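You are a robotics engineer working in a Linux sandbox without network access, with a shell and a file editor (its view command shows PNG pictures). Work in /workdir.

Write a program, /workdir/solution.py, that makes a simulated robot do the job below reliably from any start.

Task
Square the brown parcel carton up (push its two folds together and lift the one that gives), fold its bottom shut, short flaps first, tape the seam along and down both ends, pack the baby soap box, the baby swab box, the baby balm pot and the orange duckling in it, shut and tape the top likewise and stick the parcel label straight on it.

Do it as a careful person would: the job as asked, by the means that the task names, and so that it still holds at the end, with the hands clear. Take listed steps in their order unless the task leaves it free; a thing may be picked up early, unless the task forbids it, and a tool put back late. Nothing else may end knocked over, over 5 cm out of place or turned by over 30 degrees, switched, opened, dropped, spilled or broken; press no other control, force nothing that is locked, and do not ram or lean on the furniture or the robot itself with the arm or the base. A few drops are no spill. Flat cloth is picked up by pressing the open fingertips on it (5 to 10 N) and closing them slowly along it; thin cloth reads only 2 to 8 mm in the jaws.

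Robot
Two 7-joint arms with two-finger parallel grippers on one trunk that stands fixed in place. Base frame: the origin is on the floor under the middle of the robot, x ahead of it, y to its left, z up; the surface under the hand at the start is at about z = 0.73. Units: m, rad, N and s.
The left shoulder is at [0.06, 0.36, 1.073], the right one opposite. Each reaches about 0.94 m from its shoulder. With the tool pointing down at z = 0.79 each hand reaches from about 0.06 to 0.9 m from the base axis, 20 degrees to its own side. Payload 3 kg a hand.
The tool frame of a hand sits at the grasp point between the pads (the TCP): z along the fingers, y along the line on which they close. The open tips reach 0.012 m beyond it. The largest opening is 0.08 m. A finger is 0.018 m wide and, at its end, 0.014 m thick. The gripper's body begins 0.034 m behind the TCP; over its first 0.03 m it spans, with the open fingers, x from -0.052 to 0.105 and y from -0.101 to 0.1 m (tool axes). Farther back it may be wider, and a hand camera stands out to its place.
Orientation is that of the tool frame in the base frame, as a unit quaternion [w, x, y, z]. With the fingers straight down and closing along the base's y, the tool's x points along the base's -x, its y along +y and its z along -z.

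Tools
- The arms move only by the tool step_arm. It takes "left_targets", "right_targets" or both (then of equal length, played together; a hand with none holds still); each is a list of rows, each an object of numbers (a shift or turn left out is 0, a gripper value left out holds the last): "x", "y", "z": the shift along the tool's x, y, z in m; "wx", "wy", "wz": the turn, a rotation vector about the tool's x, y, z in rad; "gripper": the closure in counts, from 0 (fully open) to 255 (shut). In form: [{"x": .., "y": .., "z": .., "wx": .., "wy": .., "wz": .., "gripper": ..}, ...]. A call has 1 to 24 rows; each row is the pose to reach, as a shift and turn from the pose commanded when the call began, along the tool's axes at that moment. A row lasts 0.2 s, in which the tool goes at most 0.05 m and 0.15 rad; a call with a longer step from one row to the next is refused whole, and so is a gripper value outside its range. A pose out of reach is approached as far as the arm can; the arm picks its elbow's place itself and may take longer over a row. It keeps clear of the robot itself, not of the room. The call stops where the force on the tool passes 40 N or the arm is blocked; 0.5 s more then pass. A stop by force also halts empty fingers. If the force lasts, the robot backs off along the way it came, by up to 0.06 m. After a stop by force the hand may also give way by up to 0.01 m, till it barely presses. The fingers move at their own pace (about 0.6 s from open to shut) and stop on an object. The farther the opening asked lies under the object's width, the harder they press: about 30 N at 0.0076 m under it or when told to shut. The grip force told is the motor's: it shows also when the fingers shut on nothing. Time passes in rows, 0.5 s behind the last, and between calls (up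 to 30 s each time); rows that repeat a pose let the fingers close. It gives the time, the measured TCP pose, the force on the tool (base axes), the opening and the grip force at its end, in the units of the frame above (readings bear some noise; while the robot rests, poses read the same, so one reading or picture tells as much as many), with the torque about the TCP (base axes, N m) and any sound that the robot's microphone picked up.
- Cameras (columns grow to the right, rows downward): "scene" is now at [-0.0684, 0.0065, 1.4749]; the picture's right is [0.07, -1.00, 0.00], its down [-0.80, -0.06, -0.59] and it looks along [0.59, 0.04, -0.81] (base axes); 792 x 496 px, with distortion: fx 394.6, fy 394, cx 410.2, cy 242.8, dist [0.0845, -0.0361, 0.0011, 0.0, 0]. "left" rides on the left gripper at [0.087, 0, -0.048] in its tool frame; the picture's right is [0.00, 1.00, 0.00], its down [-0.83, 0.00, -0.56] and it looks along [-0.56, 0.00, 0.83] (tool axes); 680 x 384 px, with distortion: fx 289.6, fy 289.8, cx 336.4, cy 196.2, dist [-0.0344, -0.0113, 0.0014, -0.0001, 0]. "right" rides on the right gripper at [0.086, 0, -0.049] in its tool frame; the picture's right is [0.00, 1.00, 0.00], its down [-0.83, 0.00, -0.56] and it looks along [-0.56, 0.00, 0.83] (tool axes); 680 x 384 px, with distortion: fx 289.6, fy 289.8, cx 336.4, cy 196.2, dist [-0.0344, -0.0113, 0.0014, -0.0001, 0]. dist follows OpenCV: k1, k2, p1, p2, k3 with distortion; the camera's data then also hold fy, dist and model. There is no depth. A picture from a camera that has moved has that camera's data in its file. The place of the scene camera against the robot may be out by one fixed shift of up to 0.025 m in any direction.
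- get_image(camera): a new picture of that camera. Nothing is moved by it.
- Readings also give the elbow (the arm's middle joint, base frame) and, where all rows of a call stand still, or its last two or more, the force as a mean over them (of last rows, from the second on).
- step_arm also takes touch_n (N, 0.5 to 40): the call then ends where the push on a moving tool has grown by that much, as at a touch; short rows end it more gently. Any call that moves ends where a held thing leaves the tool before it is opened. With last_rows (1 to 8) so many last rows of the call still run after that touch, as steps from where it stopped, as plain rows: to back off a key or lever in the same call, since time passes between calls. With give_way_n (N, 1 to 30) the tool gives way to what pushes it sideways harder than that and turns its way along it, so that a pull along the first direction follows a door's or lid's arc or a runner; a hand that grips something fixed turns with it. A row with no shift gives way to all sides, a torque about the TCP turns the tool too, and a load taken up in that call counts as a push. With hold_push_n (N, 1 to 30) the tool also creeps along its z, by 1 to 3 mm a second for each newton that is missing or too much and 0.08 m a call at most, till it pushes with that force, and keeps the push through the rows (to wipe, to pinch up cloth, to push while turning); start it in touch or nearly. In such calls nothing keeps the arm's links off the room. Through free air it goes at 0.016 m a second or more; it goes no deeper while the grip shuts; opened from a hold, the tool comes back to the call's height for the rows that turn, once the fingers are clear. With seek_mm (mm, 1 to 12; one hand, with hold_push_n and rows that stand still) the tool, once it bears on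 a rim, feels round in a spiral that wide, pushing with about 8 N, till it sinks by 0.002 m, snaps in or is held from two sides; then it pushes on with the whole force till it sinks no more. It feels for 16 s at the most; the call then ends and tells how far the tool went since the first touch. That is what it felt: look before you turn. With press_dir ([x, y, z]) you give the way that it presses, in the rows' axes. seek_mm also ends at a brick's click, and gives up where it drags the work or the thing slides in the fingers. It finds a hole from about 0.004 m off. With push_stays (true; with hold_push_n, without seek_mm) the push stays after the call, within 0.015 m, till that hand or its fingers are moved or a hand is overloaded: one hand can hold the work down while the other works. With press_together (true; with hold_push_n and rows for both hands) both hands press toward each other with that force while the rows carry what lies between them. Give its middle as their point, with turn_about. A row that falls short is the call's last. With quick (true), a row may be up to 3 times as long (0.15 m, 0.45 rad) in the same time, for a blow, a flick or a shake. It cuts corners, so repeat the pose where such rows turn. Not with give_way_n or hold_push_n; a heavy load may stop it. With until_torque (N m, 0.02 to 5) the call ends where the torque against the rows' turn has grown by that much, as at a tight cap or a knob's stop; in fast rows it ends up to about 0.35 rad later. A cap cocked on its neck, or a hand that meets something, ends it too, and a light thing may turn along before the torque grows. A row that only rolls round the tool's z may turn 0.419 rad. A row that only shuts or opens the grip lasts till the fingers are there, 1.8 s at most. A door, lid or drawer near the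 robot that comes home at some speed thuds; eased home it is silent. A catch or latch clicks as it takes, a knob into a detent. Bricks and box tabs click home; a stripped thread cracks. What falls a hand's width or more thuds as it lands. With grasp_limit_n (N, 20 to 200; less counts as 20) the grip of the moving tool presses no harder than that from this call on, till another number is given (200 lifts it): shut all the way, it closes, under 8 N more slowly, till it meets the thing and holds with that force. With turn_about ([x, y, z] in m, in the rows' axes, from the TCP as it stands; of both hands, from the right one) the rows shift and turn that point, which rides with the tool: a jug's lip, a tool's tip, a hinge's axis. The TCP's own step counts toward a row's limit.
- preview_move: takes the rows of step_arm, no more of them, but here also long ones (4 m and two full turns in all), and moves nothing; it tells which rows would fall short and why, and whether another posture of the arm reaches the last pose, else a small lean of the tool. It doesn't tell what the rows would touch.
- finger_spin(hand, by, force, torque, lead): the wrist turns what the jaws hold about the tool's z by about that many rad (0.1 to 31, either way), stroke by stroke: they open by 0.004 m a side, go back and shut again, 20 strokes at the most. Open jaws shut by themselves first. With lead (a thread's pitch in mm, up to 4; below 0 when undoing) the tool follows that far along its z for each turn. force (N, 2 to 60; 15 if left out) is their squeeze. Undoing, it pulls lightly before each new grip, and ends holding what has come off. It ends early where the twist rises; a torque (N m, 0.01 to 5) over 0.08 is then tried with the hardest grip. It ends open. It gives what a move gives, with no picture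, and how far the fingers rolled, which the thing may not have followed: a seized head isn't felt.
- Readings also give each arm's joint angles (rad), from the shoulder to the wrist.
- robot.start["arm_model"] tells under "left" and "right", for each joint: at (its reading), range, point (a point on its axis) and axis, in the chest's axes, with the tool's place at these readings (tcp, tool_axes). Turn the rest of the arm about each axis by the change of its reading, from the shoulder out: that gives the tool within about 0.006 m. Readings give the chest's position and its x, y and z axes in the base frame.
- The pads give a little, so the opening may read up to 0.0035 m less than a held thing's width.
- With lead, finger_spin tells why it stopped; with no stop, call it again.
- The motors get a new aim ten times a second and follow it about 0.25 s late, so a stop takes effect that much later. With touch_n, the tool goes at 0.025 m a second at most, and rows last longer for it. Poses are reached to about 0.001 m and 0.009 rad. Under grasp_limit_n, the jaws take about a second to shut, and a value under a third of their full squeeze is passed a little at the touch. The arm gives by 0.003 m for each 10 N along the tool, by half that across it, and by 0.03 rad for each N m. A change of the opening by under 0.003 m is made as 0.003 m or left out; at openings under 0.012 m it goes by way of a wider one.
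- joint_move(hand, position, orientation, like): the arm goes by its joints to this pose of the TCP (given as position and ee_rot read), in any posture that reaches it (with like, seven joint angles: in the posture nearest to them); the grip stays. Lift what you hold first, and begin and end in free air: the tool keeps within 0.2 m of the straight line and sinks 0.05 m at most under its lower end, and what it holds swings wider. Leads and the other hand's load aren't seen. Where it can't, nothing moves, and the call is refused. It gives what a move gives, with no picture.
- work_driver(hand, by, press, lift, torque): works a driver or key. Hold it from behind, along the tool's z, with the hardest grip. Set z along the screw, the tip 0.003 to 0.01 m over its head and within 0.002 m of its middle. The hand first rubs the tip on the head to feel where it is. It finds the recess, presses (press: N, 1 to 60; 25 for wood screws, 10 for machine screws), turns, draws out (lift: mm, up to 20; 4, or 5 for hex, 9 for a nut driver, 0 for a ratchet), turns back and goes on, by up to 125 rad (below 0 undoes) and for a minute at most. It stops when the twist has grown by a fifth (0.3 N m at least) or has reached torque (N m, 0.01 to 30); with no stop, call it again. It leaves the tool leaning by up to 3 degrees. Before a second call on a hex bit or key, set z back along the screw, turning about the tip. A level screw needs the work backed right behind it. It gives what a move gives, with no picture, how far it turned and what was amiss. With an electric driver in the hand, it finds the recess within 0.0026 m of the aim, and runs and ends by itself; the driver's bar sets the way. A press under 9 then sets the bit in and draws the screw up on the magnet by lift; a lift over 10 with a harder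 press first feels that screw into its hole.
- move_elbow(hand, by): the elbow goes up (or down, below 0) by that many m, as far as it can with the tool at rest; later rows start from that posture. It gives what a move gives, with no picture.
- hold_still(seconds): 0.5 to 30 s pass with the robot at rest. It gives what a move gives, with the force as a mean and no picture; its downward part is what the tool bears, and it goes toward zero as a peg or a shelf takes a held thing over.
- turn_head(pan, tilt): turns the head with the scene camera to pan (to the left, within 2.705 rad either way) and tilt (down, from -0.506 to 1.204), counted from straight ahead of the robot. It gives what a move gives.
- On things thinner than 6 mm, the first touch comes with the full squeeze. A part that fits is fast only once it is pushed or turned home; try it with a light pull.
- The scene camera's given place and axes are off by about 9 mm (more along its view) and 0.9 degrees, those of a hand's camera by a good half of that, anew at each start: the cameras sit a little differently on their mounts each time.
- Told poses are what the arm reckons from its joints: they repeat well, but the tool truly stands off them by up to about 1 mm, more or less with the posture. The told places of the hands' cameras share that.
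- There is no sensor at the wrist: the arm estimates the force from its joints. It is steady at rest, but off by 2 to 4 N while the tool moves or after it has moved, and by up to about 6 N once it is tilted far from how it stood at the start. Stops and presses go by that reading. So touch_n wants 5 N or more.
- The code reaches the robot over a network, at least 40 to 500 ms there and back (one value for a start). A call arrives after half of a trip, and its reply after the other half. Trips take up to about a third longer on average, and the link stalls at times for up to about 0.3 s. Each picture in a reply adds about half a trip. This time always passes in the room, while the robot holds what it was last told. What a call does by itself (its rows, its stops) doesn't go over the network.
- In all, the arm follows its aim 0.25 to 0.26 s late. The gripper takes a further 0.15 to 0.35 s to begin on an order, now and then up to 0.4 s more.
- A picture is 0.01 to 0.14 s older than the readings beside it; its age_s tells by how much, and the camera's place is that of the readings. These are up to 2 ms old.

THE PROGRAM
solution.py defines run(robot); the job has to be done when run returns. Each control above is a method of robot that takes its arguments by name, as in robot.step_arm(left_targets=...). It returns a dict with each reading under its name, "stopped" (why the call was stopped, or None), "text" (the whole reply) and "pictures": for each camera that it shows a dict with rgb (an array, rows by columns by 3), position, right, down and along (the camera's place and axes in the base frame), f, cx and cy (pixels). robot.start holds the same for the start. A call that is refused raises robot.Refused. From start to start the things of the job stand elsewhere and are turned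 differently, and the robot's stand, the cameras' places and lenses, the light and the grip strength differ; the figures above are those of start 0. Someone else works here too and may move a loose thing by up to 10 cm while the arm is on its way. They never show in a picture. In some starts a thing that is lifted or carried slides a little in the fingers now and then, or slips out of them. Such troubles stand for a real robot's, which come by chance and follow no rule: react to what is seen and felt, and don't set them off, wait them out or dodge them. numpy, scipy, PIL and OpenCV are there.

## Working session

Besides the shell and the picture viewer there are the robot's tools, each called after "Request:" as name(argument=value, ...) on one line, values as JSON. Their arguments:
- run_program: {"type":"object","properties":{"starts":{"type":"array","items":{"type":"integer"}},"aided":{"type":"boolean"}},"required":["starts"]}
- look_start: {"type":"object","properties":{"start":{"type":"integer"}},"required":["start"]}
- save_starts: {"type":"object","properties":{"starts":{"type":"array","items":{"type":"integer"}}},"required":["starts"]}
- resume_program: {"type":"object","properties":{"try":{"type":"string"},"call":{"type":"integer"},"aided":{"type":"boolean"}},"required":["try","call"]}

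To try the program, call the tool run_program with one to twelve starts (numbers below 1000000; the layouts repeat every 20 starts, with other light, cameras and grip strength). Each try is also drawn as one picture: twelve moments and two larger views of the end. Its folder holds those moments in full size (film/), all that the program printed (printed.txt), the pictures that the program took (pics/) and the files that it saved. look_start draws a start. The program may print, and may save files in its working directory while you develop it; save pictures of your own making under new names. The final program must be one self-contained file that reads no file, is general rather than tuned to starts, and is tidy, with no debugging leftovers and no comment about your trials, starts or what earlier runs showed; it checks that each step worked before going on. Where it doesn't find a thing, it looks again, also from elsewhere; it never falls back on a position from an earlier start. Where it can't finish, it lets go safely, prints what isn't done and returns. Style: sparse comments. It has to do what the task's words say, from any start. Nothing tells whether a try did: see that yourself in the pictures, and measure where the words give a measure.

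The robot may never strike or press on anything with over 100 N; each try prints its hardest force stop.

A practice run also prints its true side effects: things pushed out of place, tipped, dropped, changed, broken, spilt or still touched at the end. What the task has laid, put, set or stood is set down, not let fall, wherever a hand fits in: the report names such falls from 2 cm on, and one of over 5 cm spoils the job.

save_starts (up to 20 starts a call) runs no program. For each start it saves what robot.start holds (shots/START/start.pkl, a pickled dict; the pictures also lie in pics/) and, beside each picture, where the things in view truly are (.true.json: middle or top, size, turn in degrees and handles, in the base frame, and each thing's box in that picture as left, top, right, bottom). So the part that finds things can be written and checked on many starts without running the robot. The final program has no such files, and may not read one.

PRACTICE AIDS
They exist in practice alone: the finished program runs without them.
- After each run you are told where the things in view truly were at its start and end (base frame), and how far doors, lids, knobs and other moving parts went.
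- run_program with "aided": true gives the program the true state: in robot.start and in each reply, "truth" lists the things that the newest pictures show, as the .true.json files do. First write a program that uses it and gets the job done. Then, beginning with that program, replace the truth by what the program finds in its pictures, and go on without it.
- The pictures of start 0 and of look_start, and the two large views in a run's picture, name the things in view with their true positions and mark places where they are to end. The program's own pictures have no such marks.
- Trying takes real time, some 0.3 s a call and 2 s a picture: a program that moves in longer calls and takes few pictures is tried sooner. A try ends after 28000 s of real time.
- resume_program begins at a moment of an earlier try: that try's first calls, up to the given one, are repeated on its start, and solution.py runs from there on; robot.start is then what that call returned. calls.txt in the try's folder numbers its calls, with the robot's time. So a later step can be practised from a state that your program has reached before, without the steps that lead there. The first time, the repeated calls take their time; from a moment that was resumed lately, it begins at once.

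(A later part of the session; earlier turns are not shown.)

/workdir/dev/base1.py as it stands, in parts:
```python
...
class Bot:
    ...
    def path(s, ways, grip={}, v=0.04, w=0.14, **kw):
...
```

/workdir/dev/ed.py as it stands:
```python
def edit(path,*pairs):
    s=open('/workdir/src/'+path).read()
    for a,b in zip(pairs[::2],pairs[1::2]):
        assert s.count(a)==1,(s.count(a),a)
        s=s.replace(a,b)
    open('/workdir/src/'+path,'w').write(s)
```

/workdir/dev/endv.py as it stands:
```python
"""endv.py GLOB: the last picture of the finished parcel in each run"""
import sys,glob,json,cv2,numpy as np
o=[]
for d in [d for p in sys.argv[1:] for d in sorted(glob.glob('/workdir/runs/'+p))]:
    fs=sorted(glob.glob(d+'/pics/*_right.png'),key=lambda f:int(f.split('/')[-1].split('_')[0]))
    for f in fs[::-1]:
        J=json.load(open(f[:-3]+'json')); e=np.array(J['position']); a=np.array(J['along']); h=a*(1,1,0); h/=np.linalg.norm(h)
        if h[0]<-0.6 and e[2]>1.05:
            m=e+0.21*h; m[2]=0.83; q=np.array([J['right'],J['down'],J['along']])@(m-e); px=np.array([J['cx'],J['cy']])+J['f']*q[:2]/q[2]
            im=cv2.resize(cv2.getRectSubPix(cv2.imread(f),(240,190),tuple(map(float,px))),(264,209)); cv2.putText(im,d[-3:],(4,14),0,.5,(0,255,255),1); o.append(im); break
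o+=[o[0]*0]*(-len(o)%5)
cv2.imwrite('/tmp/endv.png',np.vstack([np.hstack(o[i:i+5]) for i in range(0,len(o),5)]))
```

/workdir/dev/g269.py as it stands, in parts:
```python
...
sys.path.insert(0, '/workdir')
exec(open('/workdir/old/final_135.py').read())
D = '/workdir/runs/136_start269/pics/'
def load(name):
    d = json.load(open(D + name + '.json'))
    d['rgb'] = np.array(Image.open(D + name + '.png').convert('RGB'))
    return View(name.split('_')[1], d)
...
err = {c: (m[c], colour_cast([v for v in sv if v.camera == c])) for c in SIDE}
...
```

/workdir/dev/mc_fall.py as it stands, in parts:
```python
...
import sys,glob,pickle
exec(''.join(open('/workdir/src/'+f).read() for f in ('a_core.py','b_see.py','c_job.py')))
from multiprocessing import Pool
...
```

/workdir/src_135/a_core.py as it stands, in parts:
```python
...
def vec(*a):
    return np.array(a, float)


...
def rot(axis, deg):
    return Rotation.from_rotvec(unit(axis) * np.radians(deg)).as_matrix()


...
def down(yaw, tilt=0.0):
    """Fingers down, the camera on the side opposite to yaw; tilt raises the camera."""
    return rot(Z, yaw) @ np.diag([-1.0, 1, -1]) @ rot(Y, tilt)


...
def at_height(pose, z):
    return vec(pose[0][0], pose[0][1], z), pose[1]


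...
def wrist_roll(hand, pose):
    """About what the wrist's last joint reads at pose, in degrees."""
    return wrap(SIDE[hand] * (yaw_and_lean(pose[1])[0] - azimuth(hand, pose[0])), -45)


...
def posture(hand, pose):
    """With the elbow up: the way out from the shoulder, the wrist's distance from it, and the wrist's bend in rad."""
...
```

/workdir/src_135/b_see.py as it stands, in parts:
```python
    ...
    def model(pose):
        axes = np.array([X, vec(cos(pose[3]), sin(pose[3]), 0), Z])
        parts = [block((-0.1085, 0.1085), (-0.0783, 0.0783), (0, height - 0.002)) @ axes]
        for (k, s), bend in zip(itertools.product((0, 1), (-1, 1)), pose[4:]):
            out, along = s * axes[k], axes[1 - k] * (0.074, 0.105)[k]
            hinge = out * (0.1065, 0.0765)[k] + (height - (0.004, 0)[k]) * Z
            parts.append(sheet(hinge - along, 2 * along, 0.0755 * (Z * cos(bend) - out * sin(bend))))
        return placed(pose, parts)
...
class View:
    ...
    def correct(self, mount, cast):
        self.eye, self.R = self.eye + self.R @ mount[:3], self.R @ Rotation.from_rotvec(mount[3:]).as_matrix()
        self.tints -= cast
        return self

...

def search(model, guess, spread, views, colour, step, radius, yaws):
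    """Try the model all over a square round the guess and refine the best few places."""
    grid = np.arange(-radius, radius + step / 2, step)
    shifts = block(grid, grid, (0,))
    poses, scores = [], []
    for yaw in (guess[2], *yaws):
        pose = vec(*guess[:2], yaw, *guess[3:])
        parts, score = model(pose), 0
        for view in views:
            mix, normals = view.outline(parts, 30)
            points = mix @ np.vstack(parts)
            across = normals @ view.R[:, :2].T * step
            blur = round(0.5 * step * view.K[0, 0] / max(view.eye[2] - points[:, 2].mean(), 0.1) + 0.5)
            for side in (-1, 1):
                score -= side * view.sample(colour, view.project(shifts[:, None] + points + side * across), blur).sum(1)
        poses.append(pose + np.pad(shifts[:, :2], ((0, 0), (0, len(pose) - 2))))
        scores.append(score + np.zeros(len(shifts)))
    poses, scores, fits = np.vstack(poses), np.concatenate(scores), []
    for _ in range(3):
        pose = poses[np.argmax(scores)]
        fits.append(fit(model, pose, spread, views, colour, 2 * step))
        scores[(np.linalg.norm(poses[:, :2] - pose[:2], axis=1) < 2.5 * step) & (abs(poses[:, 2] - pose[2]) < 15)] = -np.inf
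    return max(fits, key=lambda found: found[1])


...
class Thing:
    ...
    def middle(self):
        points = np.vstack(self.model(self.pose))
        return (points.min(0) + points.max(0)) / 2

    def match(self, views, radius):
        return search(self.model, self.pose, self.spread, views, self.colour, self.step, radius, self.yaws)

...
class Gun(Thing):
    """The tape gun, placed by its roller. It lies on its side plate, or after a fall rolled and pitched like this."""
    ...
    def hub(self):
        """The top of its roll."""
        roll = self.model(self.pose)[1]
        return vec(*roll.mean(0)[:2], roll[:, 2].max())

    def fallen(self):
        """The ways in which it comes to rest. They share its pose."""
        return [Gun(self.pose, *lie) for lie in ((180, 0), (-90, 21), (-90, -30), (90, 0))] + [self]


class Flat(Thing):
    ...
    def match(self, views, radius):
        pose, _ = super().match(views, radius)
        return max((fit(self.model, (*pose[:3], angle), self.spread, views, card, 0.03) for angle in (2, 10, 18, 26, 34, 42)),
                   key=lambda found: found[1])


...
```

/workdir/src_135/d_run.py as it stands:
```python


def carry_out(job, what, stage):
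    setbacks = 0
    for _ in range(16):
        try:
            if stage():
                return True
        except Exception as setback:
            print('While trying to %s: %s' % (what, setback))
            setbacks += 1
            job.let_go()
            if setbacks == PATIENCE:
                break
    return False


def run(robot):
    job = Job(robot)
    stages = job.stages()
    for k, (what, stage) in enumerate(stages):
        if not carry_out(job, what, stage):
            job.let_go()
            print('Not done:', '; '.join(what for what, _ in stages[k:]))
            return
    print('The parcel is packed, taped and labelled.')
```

View /tmp/fin.png

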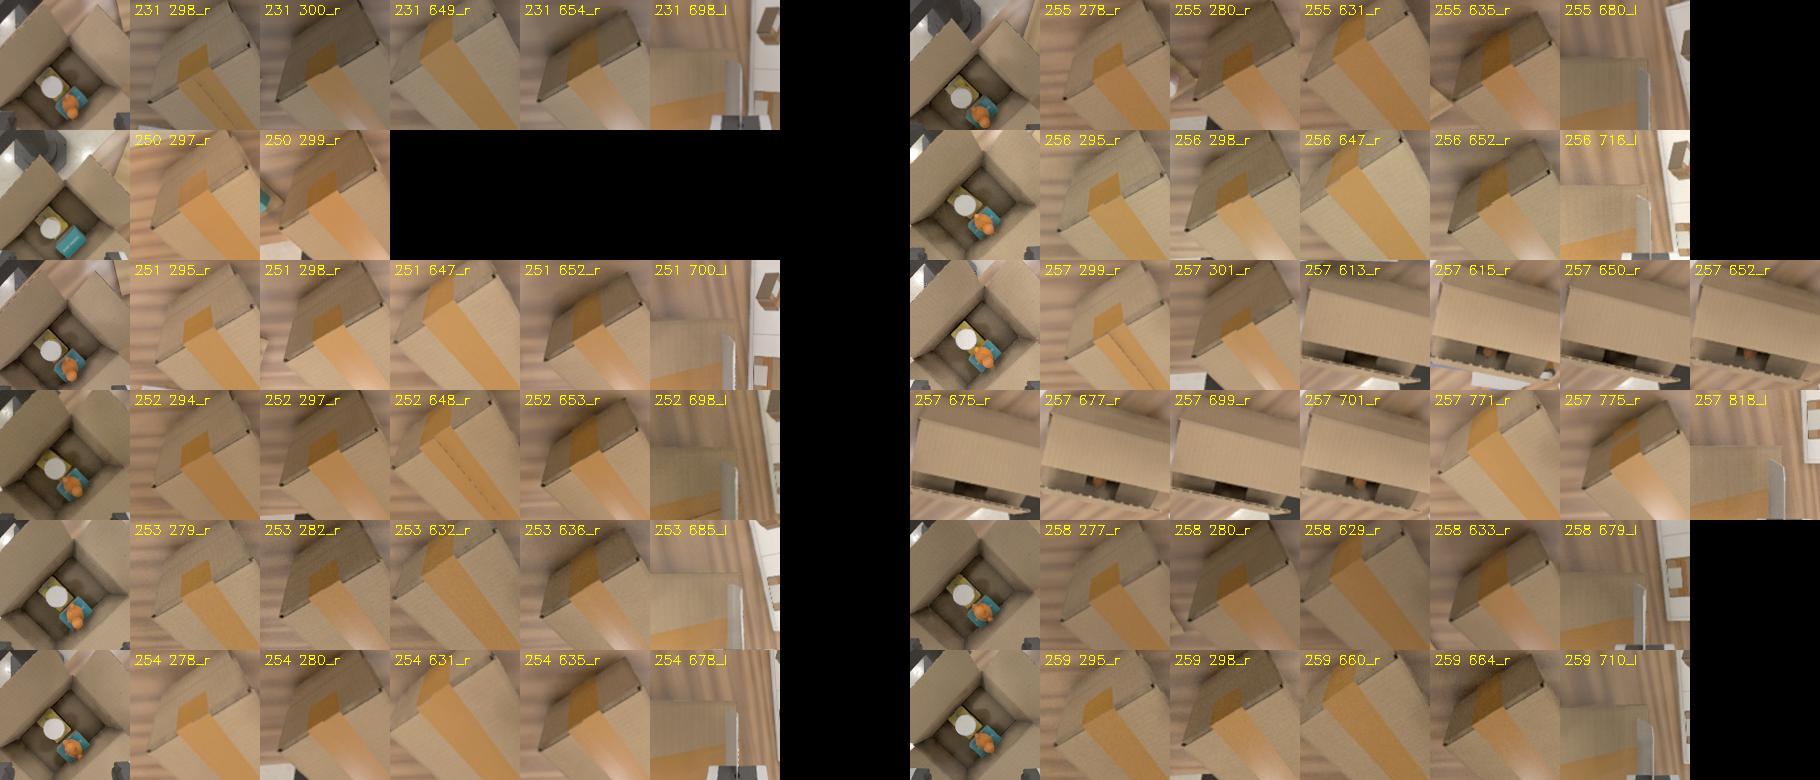

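View /tmp/endv.png

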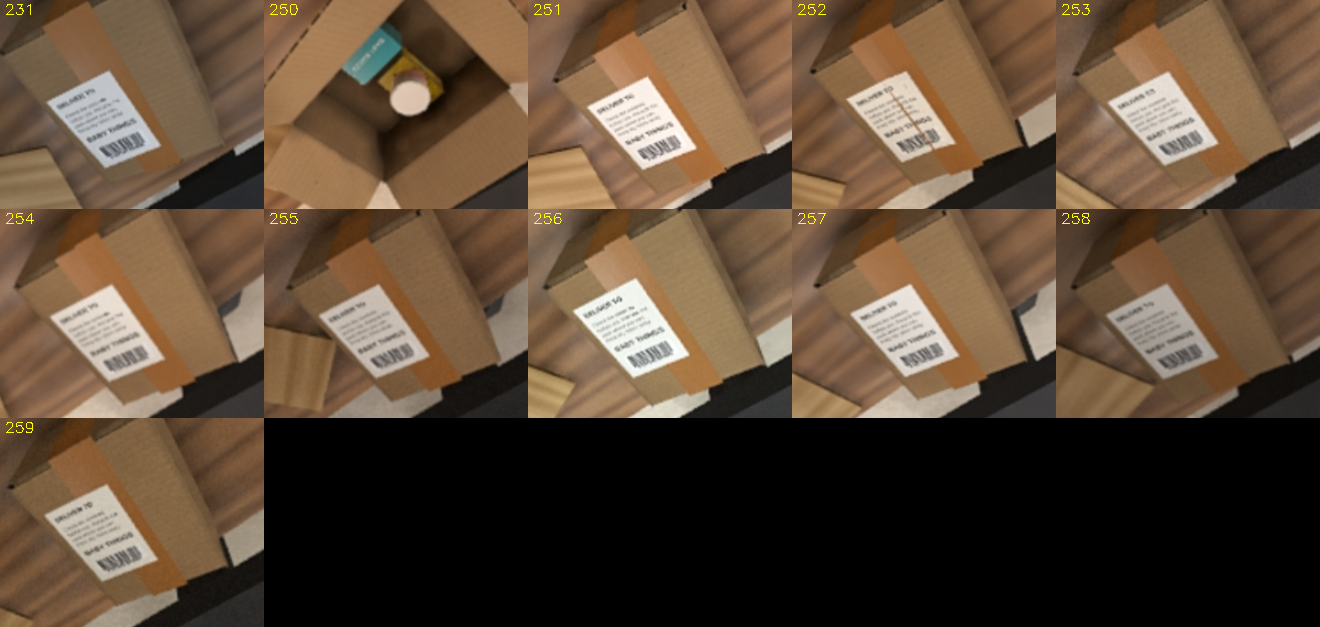

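```bash
cd /workdir && head -8 dev/fin.py; (python3 dev/fin.py '136_start26[0-8]' '135_start250'; python3 dev/endv.py '136_start26[0-8]' '135_start250') 2>&1 | tail -5; ls dev | tr '\n' ' '; sed -n 1,262p src/a_core.py
```

```text
"""fin.py GLOB: tape ends and contents from the pictures of runs without a log"""
import sys,json,glob,cv2,numpy as np
rows=[]
def crop(f,J,m,half,S):
    e=np.array(J['position']); q=np.array([J['right'],J['down'],J['along']])@(m-e); px=np.array([J['cx'],J['cy']])+J['f']*q[:2]/q[2]; h=int(half*J['f']/q[2])
    im=cv2.getRectSubPix(cv2.imread(f),(2*h,2*h),tuple(map(float,px))); im=cv2.resize(im,(S,S),interpolation=cv2.INTER_CUBIC); return np.uint8(255*(im/255.)**0.65)
S=130
for d in [d for p in sys.argv[1:] for d in sorted(glob.glob('/workdir/runs/'+p))]:
(910, 1820, 3)
at.py base0.py base1.py bo.py br.py cal1.py cal2.py ch1.py cl.py col1.py coll.py crop.sh data.py data2.py drop.py dry.py e1.py e10.py e11.py e12.py e13.py e14.py e15.py e16.py e17.py e18.py e19.py e2.py e20.py e21.py e22.py e23.py e24.py e25.py e26.py e27.py e28.py e29.py e3.py e30.py e31.py e32.py e33.py e34.py e35.py e36.py e4.py e5.py e6.py e7.py e8.py e9.py ed.py em.py em2.py ends.py endv.py ez.py fin.py fl.py g269.py gj.py gp.py gs.py gun.py gz.py handm.py hook_ends.py kin.py lab1.py lab2.py lab3.py lab4.py lay.py lay20.py legs.py lg.py ll.py ll2.py m.sh mc_fall.py mont.py mt.py pc.py peek.py pic.py reach.py sc.py scan.py seam.py see.py sl.py sl2.py sm.py spots.py sq.py state_2_85.pkl t1.py t10.py t2.py t3.py t4.py t5.py t6.py t7.py t8.py t9.py tb.py tp.py tq.py tr.py vz.py x1.py x2.py x3.py x4.py x5.py x6.py x7.py x8.py x9.py """Set up a flat carton, tape it, pack four gifts, tape it shut and label it."""
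import itertools
from contextlib import contextmanager, suppress

import cv2
import numpy as np
from scipy import ndimage
from scipy.optimize import least_squares
from scipy.spatial.transform import Rotation

X, Y, Z = np.eye(3)
SIDE = {'left': 1, 'right': -1}
OPEN, SHUT = 0, 255
TABLE = 0.73
TIP = 0.012                     # fingertips beyond the TCP
CLEAR = 1.08                    # TCP height at which a hand passes over everything
BOARD = 0.008                   # thickness of the gift board
FOUND = 0.5                     # share of an outline that has to agree with the pictures
PATIENCE = 6                    # setbacks after which a stage is given up
SURVEY = {                      # x, y, yaw and tilt of the hand
    'right': ((0.45, -0.55, 0, 24), (0.45, -0.2, 0, 0), (0.52, 0.02, 40, 0), (0.55, 0.04, 90, 15), (0.6, 0, 170, 25),
              (0.55, 0, -55, 20)),
    'left': ((0.45, 0.25, 0, 18), (0.45, 0.1, 0, 0), (0.5, 0.2, -45, -5), (0.55, 0.15, -90, 15), (0.62, 0.15, -170, 25),
             (0.56, 0.1, 60, 20))}


class Setback(Exception):
    """A step did not go as planned."""


class Slip(Setback):
    """What was held has left the fingers."""


class NoWay(Setback):
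    """The arm found no way by its joints."""


def vec(*a):
    return np.array(a, float)


def unit(v):
    return v / np.linalg.norm(v)


def sin(deg):
    return np.sin(np.radians(deg))


def cos(deg):
    return np.cos(np.radians(deg))


def bearing(v):
    return np.degrees(np.arctan2(v[1], v[0]))


def wrap(deg, about=0.0, period=360.0):
    return about + (deg - about + period / 2) % period - period / 2


def rot(axis, deg):
    return Rotation.from_rotvec(unit(axis) * np.radians(deg)).as_matrix()


def frame(z, x):
    z = unit(z)
    x = unit(x - z * (x @ z))
    return np.column_stack([x, np.cross(z, x), z])


def down(yaw, tilt=0.0):
    """Fingers down, the camera on the side opposite to yaw; tilt raises the camera."""
    return rot(Z, yaw) @ np.diag([-1.0, 1, -1]) @ rot(Y, tilt)


def by_tips(point, R):
    return point - TIP * R[:, 2], R


def shifted(pose, by):
    return pose[0] + by, pose[1]


def at_height(pose, z):
    return vec(pose[0][0], pose[0][1], z), pose[1]


def counts(opening):
    return int(np.clip(255 * (1 - opening / 0.08), OPEN, SHUT))


def yaw_and_lean(R):
    axis = np.cross(-Z, R[:, 2])
    lean = axis * np.arccos(np.clip(-R[2, 2], -1, 1)) / max(np.linalg.norm(axis), 1e-9)
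    return bearing(-(Rotation.from_rotvec(-lean).as_matrix() @ R)[:, 0]), lean


def azimuth(hand, p):
    return bearing(p - vec(0.06, 0.36 * SIDE[hand], 0))


def wrist_roll(hand, pose):
    """About what the wrist's last joint reads at pose, in degrees."""
    return wrap(SIDE[hand] * (yaw_and_lean(pose[1])[0] - azimuth(hand, pose[0])), -45)


def easier_half(hand, point, yaw):
    """The turn, none or half, that keeps the wrist farther from its stops."""
    return min((0, 180), key=lambda turn: abs(wrist_roll(hand, (point, down(yaw + turn))) + 45))


def posture(hand, pose):
    """With the elbow up: the way out from the shoulder, the wrist's distance from it, and the wrist's bend in rad."""
    z = pose[1][:, 2]
    flange = pose[0] - 0.21 * z - vec(0.06, 0.36 * SIDE[hand], 1.073)
    out = unit(flange * (1, 1, 0))
    pitch = np.arctan2(z @ out, -z[2])
    far, high = flange @ out - 0.088 * np.cos(pitch), flange[2] - 0.088 * np.sin(pitch)
    reach = np.hypot(far, high)
    forearm = np.arccos(min(1, (0.0475 + reach ** 2) / (0.786 * reach))) + 0.21 - np.arctan2(high, far)
    return out, reach, np.pi / 2 - pitch - forearm


def within_reach(hand, pose, nearest=0.0):
    out, reach, _ = posture(hand, pose)
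    return shifted(pose, 1.1 * (np.clip(reach, nearest, 0.7) - reach) * out)


class Arms:
    """Moves in the base frame. A pose is (position, rotation matrix)."""

    def __init__(self, robot):
        self.robot = robot
        self.now = robot.start
        self.aim = {h: self.pose(h) for h in SIDE}

    def pose(self, hand):
        w, x, y, z = self.now[hand + '_ee_rot']
        return vec(*self.now[hand + '_position']), Rotation.from_quat([x, y, z, w]).as_matrix()

    def force(self, hand):
        return vec(*self.now[hand + '_wrist_force'])

    def opening(self, hand):
        return self.now[hand + '_opening']

    def wait(self, seconds=0.5):
        self.now = self.robot.hold_still(seconds=seconds)

    def grip(self, hand, value, limit=200):
        self.now = self.robot.step_arm(**{hand + '_targets': [{'gripper': value}] * 2}, grasp_limit_n=limit)
        if self.now['stopped']:
            self.aim[hand] = self.pose(hand)
        return self.opening(hand)

    def move(self, ways, speed=0.2, spin=35, grip=None, **options):
        """Take each hand through its poses (m/s, deg/s). True if a touch ended the move."""
        ways = {h: w if isinstance(w, list) else [w] for h, w in ways.items()}
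        rows = {h: [] for h in ways}
        last = dict(self.aim)
        for poses in zip(*ways.values()):
            steps = {h: (p - last[h][0], Rotation.from_matrix(last[h][1].T @ R).as_rotvec())
                     for h, (p, R) in zip(ways, poses)}
            seconds = max(max(np.linalg.norm(d) / speed, np.linalg.norm(r) / np.radians(spin))
                          for d, r in steps.values())
            n = max(1, int(np.ceil(seconds / 0.2 - 1e-6)))
            for h, (d, r) in steps.items():
                p, R = last[h]
                rows[h] += [(p + d * i / n, R @ Rotation.from_rotvec(r * i / n).as_matrix()) for i in range(1, n + 1)]
                last[h] = rows[h][-1]
        for first in range(0, len(next(iter(rows.values()))), 24):
            part = {h: r[first:first + 24] for h, r in rows.items()}
            targets = {h + '_targets': [self.row(h, pose, grip) for pose in r] for h, r in part.items()}
            self.now = self.robot.step_arm(**targets, **options)
            short = 'out of reach' in self.now['text']
            for h in ways:
                self.aim[h] = self.pose(h) if short or self.now['stopped'] else part[h][-1]
            if short:
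                raise Setback(next(line for line in self.now['text'].split('\n') if 'out of reach' in line))
            if self.now['stopped']:
                if 'touch_n' in options and 'as was asked' in self.now['stopped']:
                    return True
                raise (Slip if 'left the tool' in self.now['stopped'] else Setback)(self.now['stopped'])
        return False

    def row(self, hand, pose, grip):
        p, R = self.aim[hand]
        step = np.r_[R.T @ (pose[0] - p), Rotation.from_matrix(R.T @ pose[1]).as_rotvec()]
        row = dict(zip(('x', 'y', 'z', 'wx', 'wy', 'wz'), map(float, step)))
        value = grip.get(hand) if isinstance(grip, dict) else grip
        return row if value is None else dict(row, gripper=value)

    def rise(self, hands, height, **options):
        low = {h: within_reach(h, at_height(self.aim[h], height)) for h in hands if self.aim[h][0][2] < height - 0.002}
        if low:
            self.move(low, **options)

    def carry(self, hand, pose, height, **options):
        """Up to height, across without winding the wrist past its stops, and down onto pose."""
        self.rise([hand], height, **options)
        (p0, R0), (p1, R1) = self.aim[hand], at_height(pose, max(height, pose[0][2]))
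        (y0, lean0), (y1, lean1) = yaw_and_lean(R0), yaw_and_lean(R1)
        y0, y1 = (azimuth(hand, p) + SIDE[hand] * wrist_roll(hand, (p, R)) for p, R in ((p0, R0), (p1, R1)))
        self.move({hand: [(p0 + (p1 - p0) * f, Rotation.from_rotvec(lean0 + (lean1 - lean0) * f).as_matrix()
                           @ down(y0 + (y1 - y0) * f)) for f in np.linspace(0, 1, 7)[1:]] + [pose]}, **options)

    def travel(self, goals, height=CLEAR, grip=None, **options):
        """Empty hands: up to height, across by the joints, and down onto the goals."""
        self.rise(goals, height)
        for hand in sorted(goals, key=lambda h: SIDE[h] * self.aim[h][0][1] - 0.17 * (h == 'right')):
            goal = goals[hand]
            above = within_reach(hand, at_height(goal, max(height, goal[0][2])))
            try:
                self.fly(hand, above)
            except NoWay:
                self.carry(hand, above, height)
                self.fly(hand, above)
        if grip is not None or any(np.linalg.norm(goal[0] - self.aim[h][0]) > 0.001 for h, goal in goals.items()):
            self.move(goals, grip=grip, **options)

    def fly(self, hand, pose, like=None):
        """Go by the joints, through free air, into the posture nearest to like (elbow up if left out)."""
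        turn = -SIDE[hand] * np.radians(azimuth(hand, pose[0]))
        like = like or (turn, 0, 0, 2.2, 0, 1.0, np.radians(wrist_roll(hand, pose)))
        x, y, z, w = map(float, Rotation.from_matrix(pose[1]).as_quat())
        try:
            self.now = self.robot.joint_move(hand=hand, position=[float(c) for c in pose[0]],
                                             orientation=[w, x, y, z], like=[float(q) for q in like])
        except self.robot.Refused as refusal:
            raise NoWay(str(refusal))
        self.aim[hand] = self.pose(hand) if self.now['stopped'] else pose
        if self.now['stopped']:
            raise Setback(self.now['stopped'])

    @contextmanager
    def clamping(self, lowest=np.inf):
        """The hands hold something between them. After a setback they set it down and move apart."""
        try:
            yield
        except Setback:
            left, right = (self.aim[h][0] for h in SIDE)
            if left[2] > lowest:
                self.move({h: shifted(self.aim[h], (lowest - left[2]) * Z) for h in SIDE}, speed=0.025, touch_n=8)
            apart = 0.035 * unit((left - right) * (1, 1, 0))
            self.move({h: shifted(self.aim[h], s * apart) for h, s in SIDE.items()}, speed=0.03)
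            raise

    def withdraw(self):
        """Lift both hands away from wherever they are, first apart if one arm lies under the other."""
        try:
            self.rise(SIDE, CLEAR, speed=0.1)
        except Setback as setback:
            if 'other arm' in str(setback):
                self.move({h: shifted(self.aim[h], 0.12 * s * Y) for h, s in SIDE.items()}, speed=0.1)
        self.rest()

    def rest(self, *hands):
        """Lift the hands away to the sides."""
        goals = {h: (vec(0.42, 0.5 if h == 'left' else -0.62, 1.12), down(0)) for h in hands or SIDE}
        self.travel({h: g for h, g in goals.items() if np.linalg.norm(g[0] - self.aim[h][0]) > 0.01})
```

View /tmp/fin.png

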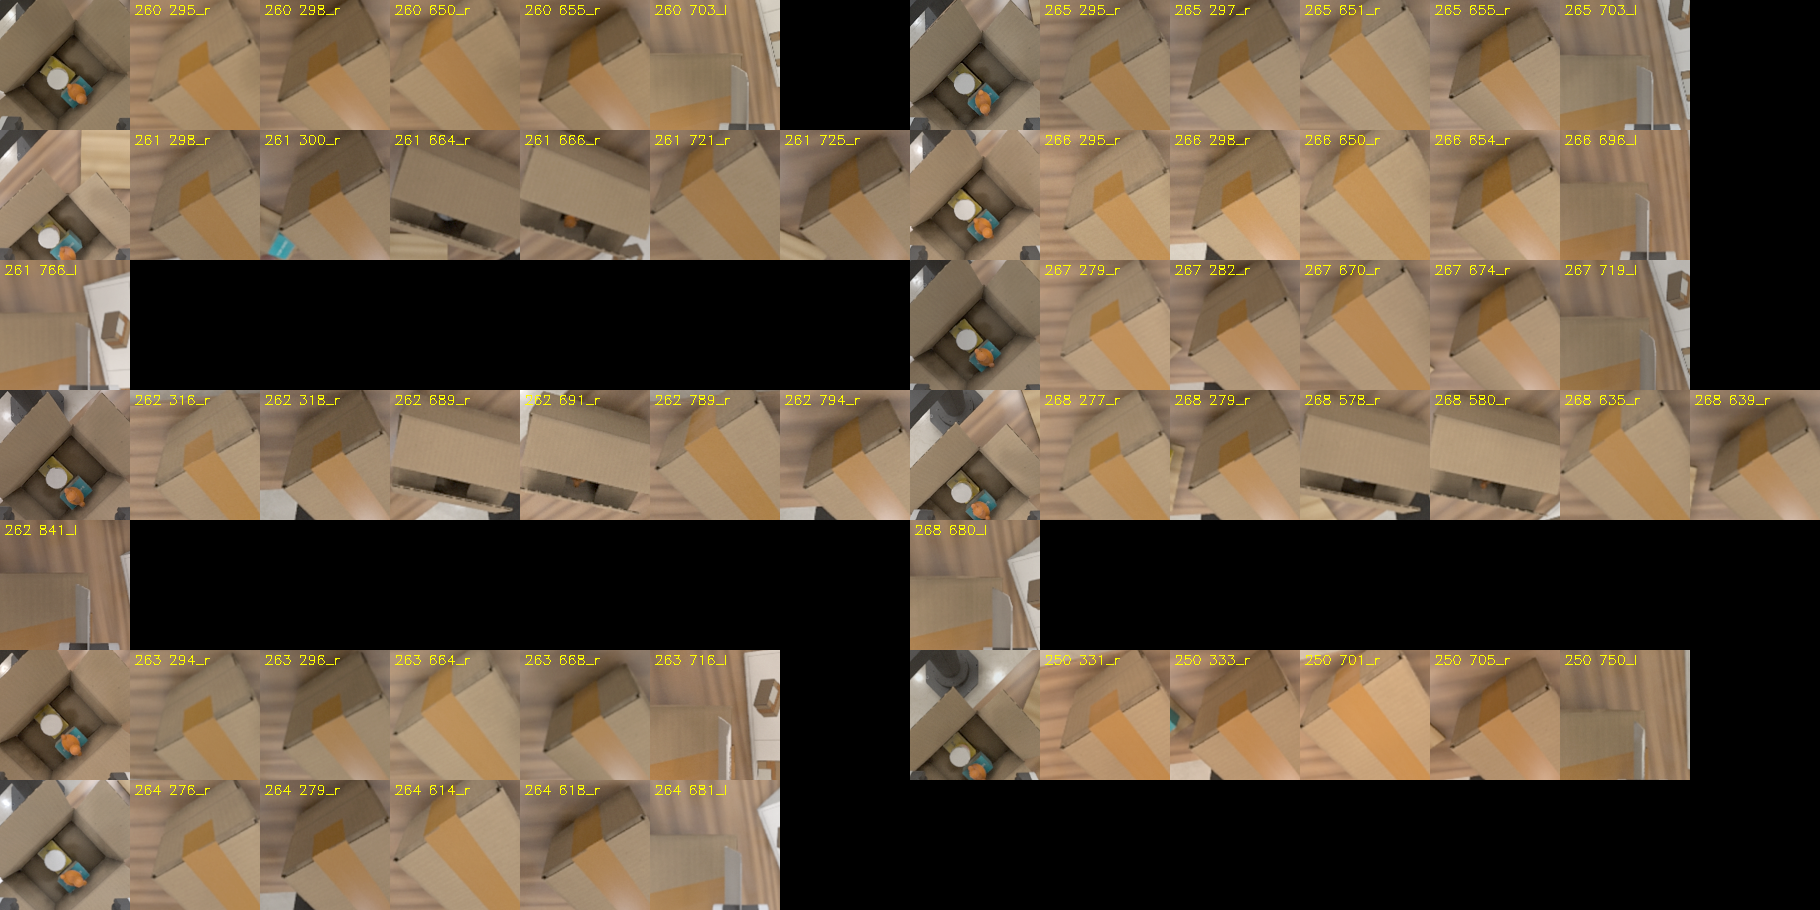

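View /tmp/endv.png

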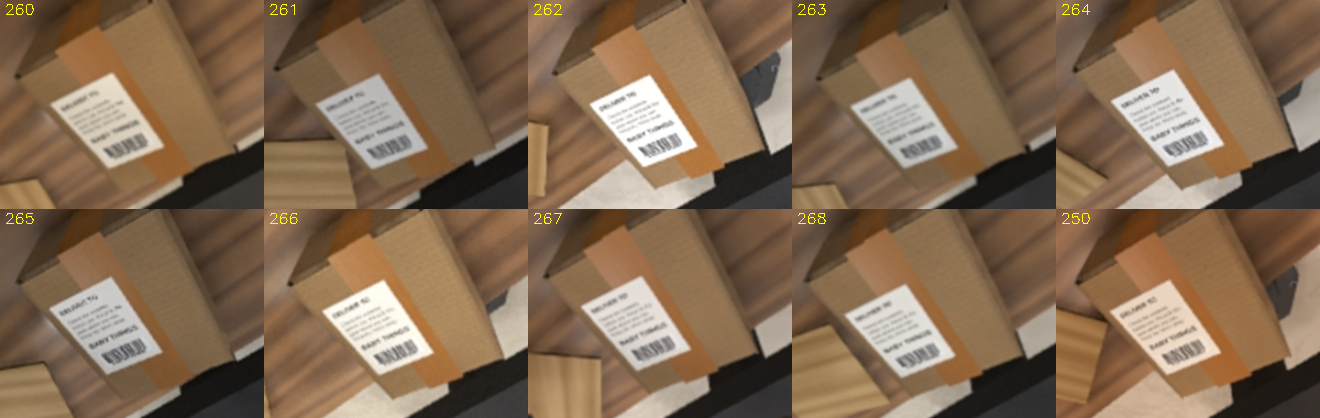

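```bash
cd /workdir && cat dev/ed.py && python3 - <<'EOF'
import sys; sys.path.insert(0,'dev')
from ed import edit
edit('b_see.py', """        pose = vec(*guess[:2], yaw, *guess[3:])
        parts, score = model(pose), 0
""", """        pose = vec(*guess[:2], yaw, *guess[3:])
        pose[:2] += (middle_of(model(guess)) - middle_of(model(pose)))[:2]
        parts, score = model(pose), 0
""",
"""def search(model, guess, spread""", """def middle_of(parts):
    points = np.vstack(parts)
    return (points.min(0) + points.max(0)) / 2


def search(model, guess, spread""",
"""        points = np.vstack(self.model(self.pose))
        return (points.min(0) + points.max(0)) / 2
""", """        return middle_of(self.model(self.pose))
""",
"""((180, 0), (-90, 21), (-90, -30), (90, 0))""", """((180, 0), (-90, 21), (-90, -30), (-90, -43), (90, 0))""")
EOF
cat src/a_core.py src/b_see.py src/c_job.py src/d_run.py > /tmp/cand.py
sed -e 's#/workdir/old/final_135.py#/tmp/cand.py#' dev/g269.py | sed -n '1,/^print(.edge/p' > dev/g269b.py
cat >> dev/g269b.py <<'EOF'
import time
for names, r in ((['287_right', '291_right'], 0.12), (['293_right', '295_right'], 0.12), (['297_right', '299_right', '301_right', '303_right'], 0.65)):
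    views = [load(n).correct(*err['right']) for n in names]
    print(names)
    for g in Gun(vec(0.53, -0.26, 0)).fallen():
        t = time.time(); pose, share = g.match(views, r)
        g.pose = pose
        print(g.roll, g.pitch, pose.round(3), round(share, 2), g.hub().round(3), round(time.time() - t, 1))
g = Gun(vec(0.143, -0.263, -171), -90, -43)
print(g.hub())
for lean in (43, 35, 30, 25, 20, 15):
    for half in (0, 180):
        R = rot(Z, g.yaw) @ rot(Y, lean)
        p = g.hub() - 0.052 * Z + 0.038 * R @ Z
        pose = p, R @ down(half)
        print(lean, half, p.round(3), np.round(posture('right', pose)[1:], 3), np.round(posture('right', at_height(pose, 1.08))[1:], 3), round(wrist_roll('right', pose)))
print(json.dumps(pickle_arm) if 0 else '')
EOF
timeout 400 python3 dev/g269b.py; python3 - <<'EOF'
import pickle,glob
s=pickle.load(open(glob.glob('/workdir/shots/*/start.pkl')[0],'rb'))
print([j['range'] for j in s['arm_model']['right']['joints']] if 'joints' in s['arm_model']['right'] else s['arm_model']['right'])
EOF
sed -n 236,275p runs/136_start269/calls.txt | tr '\n' ';'
```

```text
def edit(path,*pairs):
    s=open('/workdir/src/'+path).read()
    for a,b in zip(pairs[::2],pairs[1::2]):
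        assert s.count(a)==1,(s.count(a),a)
        s=s.replace(a,b)
    open('/workdir/src/'+path,'w').write(s)
edge 0.23600000000000002
['287_right', '291_right']
180 0 [ 0.465 -0.275  8.269] 0.23 [ 0.36  -0.284  0.781] 0.2
-90 21 [ 0.422 -0.282 12.983] 0.42 [ 0.313 -0.273  0.834] 0.2
-90 -30 [ 1.07000e-01 -2.81000e-01 -1.68855e+02] 0.48 [ 0.246 -0.288  0.833] 0.2
-90 -43 [ 1.40000e-01 -2.64000e-01 -1.71466e+02] 0.73 [ 0.3   -0.274  0.833] 0.2
90 0 [ 1.36000e-01 -2.74000e-01 -1.70189e+02] 0.36 [ 0.245 -0.288  0.834] 0.2
0 0 [  0.441  -0.365 -28.044] 0.16 [ 0.377 -0.263  0.786] 0.2
['293_right', '295_right']
180 0 [ 0.451 -0.207 23.734] 0.21 [ 0.352 -0.243  0.781] 0.2
-90 21 [ 0.41  -0.282 13.913] 0.36 [ 0.301 -0.274  0.834] 0.2
-90 -30 [ 1.30000e-01 -2.69000e-01 -1.69977e+02] 0.55 [ 0.269 -0.279  0.833] 0.2
-90 -43 [ 1.40000e-01 -2.61000e-01 -1.72382e+02] 0.72 [ 0.3   -0.273  0.833] 0.3
90 0 [ 0.406 -0.282 13.821] 0.43 [ 0.296 -0.276  0.834] 0.2
0 0 [ 0.587 -0.246  7.663] 0.17 [ 0.475 -0.201  0.786] 0.2
['297_right', '299_right', '301_right', '303_right']
180 0 [ 0.631 -0.056 41.136] 0.12 [ 0.548 -0.121  0.781] 7.2
-90 21 [ 0.64  -0.08  35.224] 0.18 [ 0.537 -0.112  0.834] 7.6
-90 -30 [   0.321   -0.199 -155.059] 0.21 [ 0.457 -0.173  0.833] 7.5
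-90 -43 [ 0.63  -0.06  42.488] 0.2 [ 0.492 -0.141  0.833] 7.6
90 0 [   0.336   -0.178 -153.095] 0.21 [ 0.445 -0.159  0.834] 8.1
0 0 [ 1.45000e-01 -2.73000e-01 -1.69752e+02] 0.15 [ 0.259 -0.313  0.786] 7.6
[ 0.30290442 -0.27159121  0.8332248 ]
43 0 [ 0.277 -0.276  0.809] [ 0.168 -1.673] [0.109 1.174] -168
43 180 [ 0.277 -0.276  0.809] [ 0.168 -1.673] [0.109 1.174] 12
35 0 [ 0.281 -0.275  0.812] [ 0.144 -1.366] [0.14  1.098] -168
35 180 [ 0.281 -0.275  0.812] [ 0.144 -1.366] [0.14  1.098] 12
30 0 [ 0.284 -0.275  0.814] [ 0.134 -1.127] [0.159 1.092] -168
30 180 [ 0.284 -0.275  0.814] [ 0.134 -1.127] [0.159 1.092] 12
25 0 [ 0.287 -0.274  0.816] [ 0.128 -0.869] [0.179 1.104] -168
25 180 [ 0.287 -0.274  0.816] [ 0.128 -0.869] [0.179 1.104] 12
20 0 [ 0.29  -0.274  0.817] [ 0.128 -0.614] [0.198 1.128] -168
20 180 [ 0.29  -0.274  0.817] [ 0.128 -0.614] [0.198 1.128] 12
15 0 [ 0.293 -0.273  0.818] [ 0.133 -0.383] [0.218 1.162] -169
15 180 [ 0.293 -0.273  0.818] [ 0.133 -0.383] [0.218 1.162] 11

{'at': [0.3194, -0.09146, 0.08814, 2.43351, 0.01204, 0.80006, 0.39863], 'range': [[-2.86234, 2.86234], [-1.72788, 1.72788], [-2.86234, 2.86234], [0.10472, 3.03687], [-2.86234, 2.86234], [-0.57596, 3.12414], [-3.64774, 2.07694]], 'point': [[0.06, -0.36, 0.0], [0.06, -0.36, 0.0], [0.0326, -0.3691, 0.3147], [0.108, -0.3365, 0.3222], [0.4142, -0.2063, 0.1136], [0.4142, -0.2063, 0.1136], [0.4952, -0.1721, 0.0065]], 'axis': [[0.0, 0.0, 1.0], [-0.3139, 0.9494, 0.0], [-0.0868, -0.0287, 0.9958], [-0.3959, 0.9183, -0.008], [0.6605, 0.2786, -0.6973], [-0.3882, 0.9216, 0.0006], [-0.001, 0.0002, -1.0]], 'slides': [False, False, False, False, False, False, False], 'tcp': [0.4951, -0.1721, -0.0935], 'tool_axes': [[-1.0, 0.0, 0.001], [0.0, 1.0, 0.0002], [-0.001, 0.0002, -1.0]]}
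236 490.1 s hold_still;237 493.0 s step_arm;238 496.0 s joint_move;239 498.3 s joint_move;240 501.2 s joint_move;241 502.9 s step_arm;242 503.0 s get_image;243 508.7 s joint_move;244 508.8 s get_image;245 511.6 s joint_move;246 512.4 s step_arm;247 512.4 s get_image;248 513.3 s step_arm;249 517.0 s joint_move;250 517.0 s get_image;251 521.0 s joint_move;252 521.0 s get_image;253 523.8 s joint_move;254 523.8 s get_image;255 528.9 s joint_move;256 529.0 s get_image;257 531.4 s joint_move;258 531.6 s get_image;259 534.5 s joint_move;260 534.6 s get_image;261 537.4 s joint_move;262 537.5 s get_image;263 570.0 s joint_move;264 570.8 s step_arm;265 570.8 s get_image;266 571.6 s step_arm;267 575.4 s joint_move;268 575.4 s get_image;269 580.5 s joint_move;270 580.6 s get_image;271 584.2 s joint_move;272 584.3 s get_image;273 589.2 s joint_move;274 589.3 s get_image;275 592.6 s joint_move;
```

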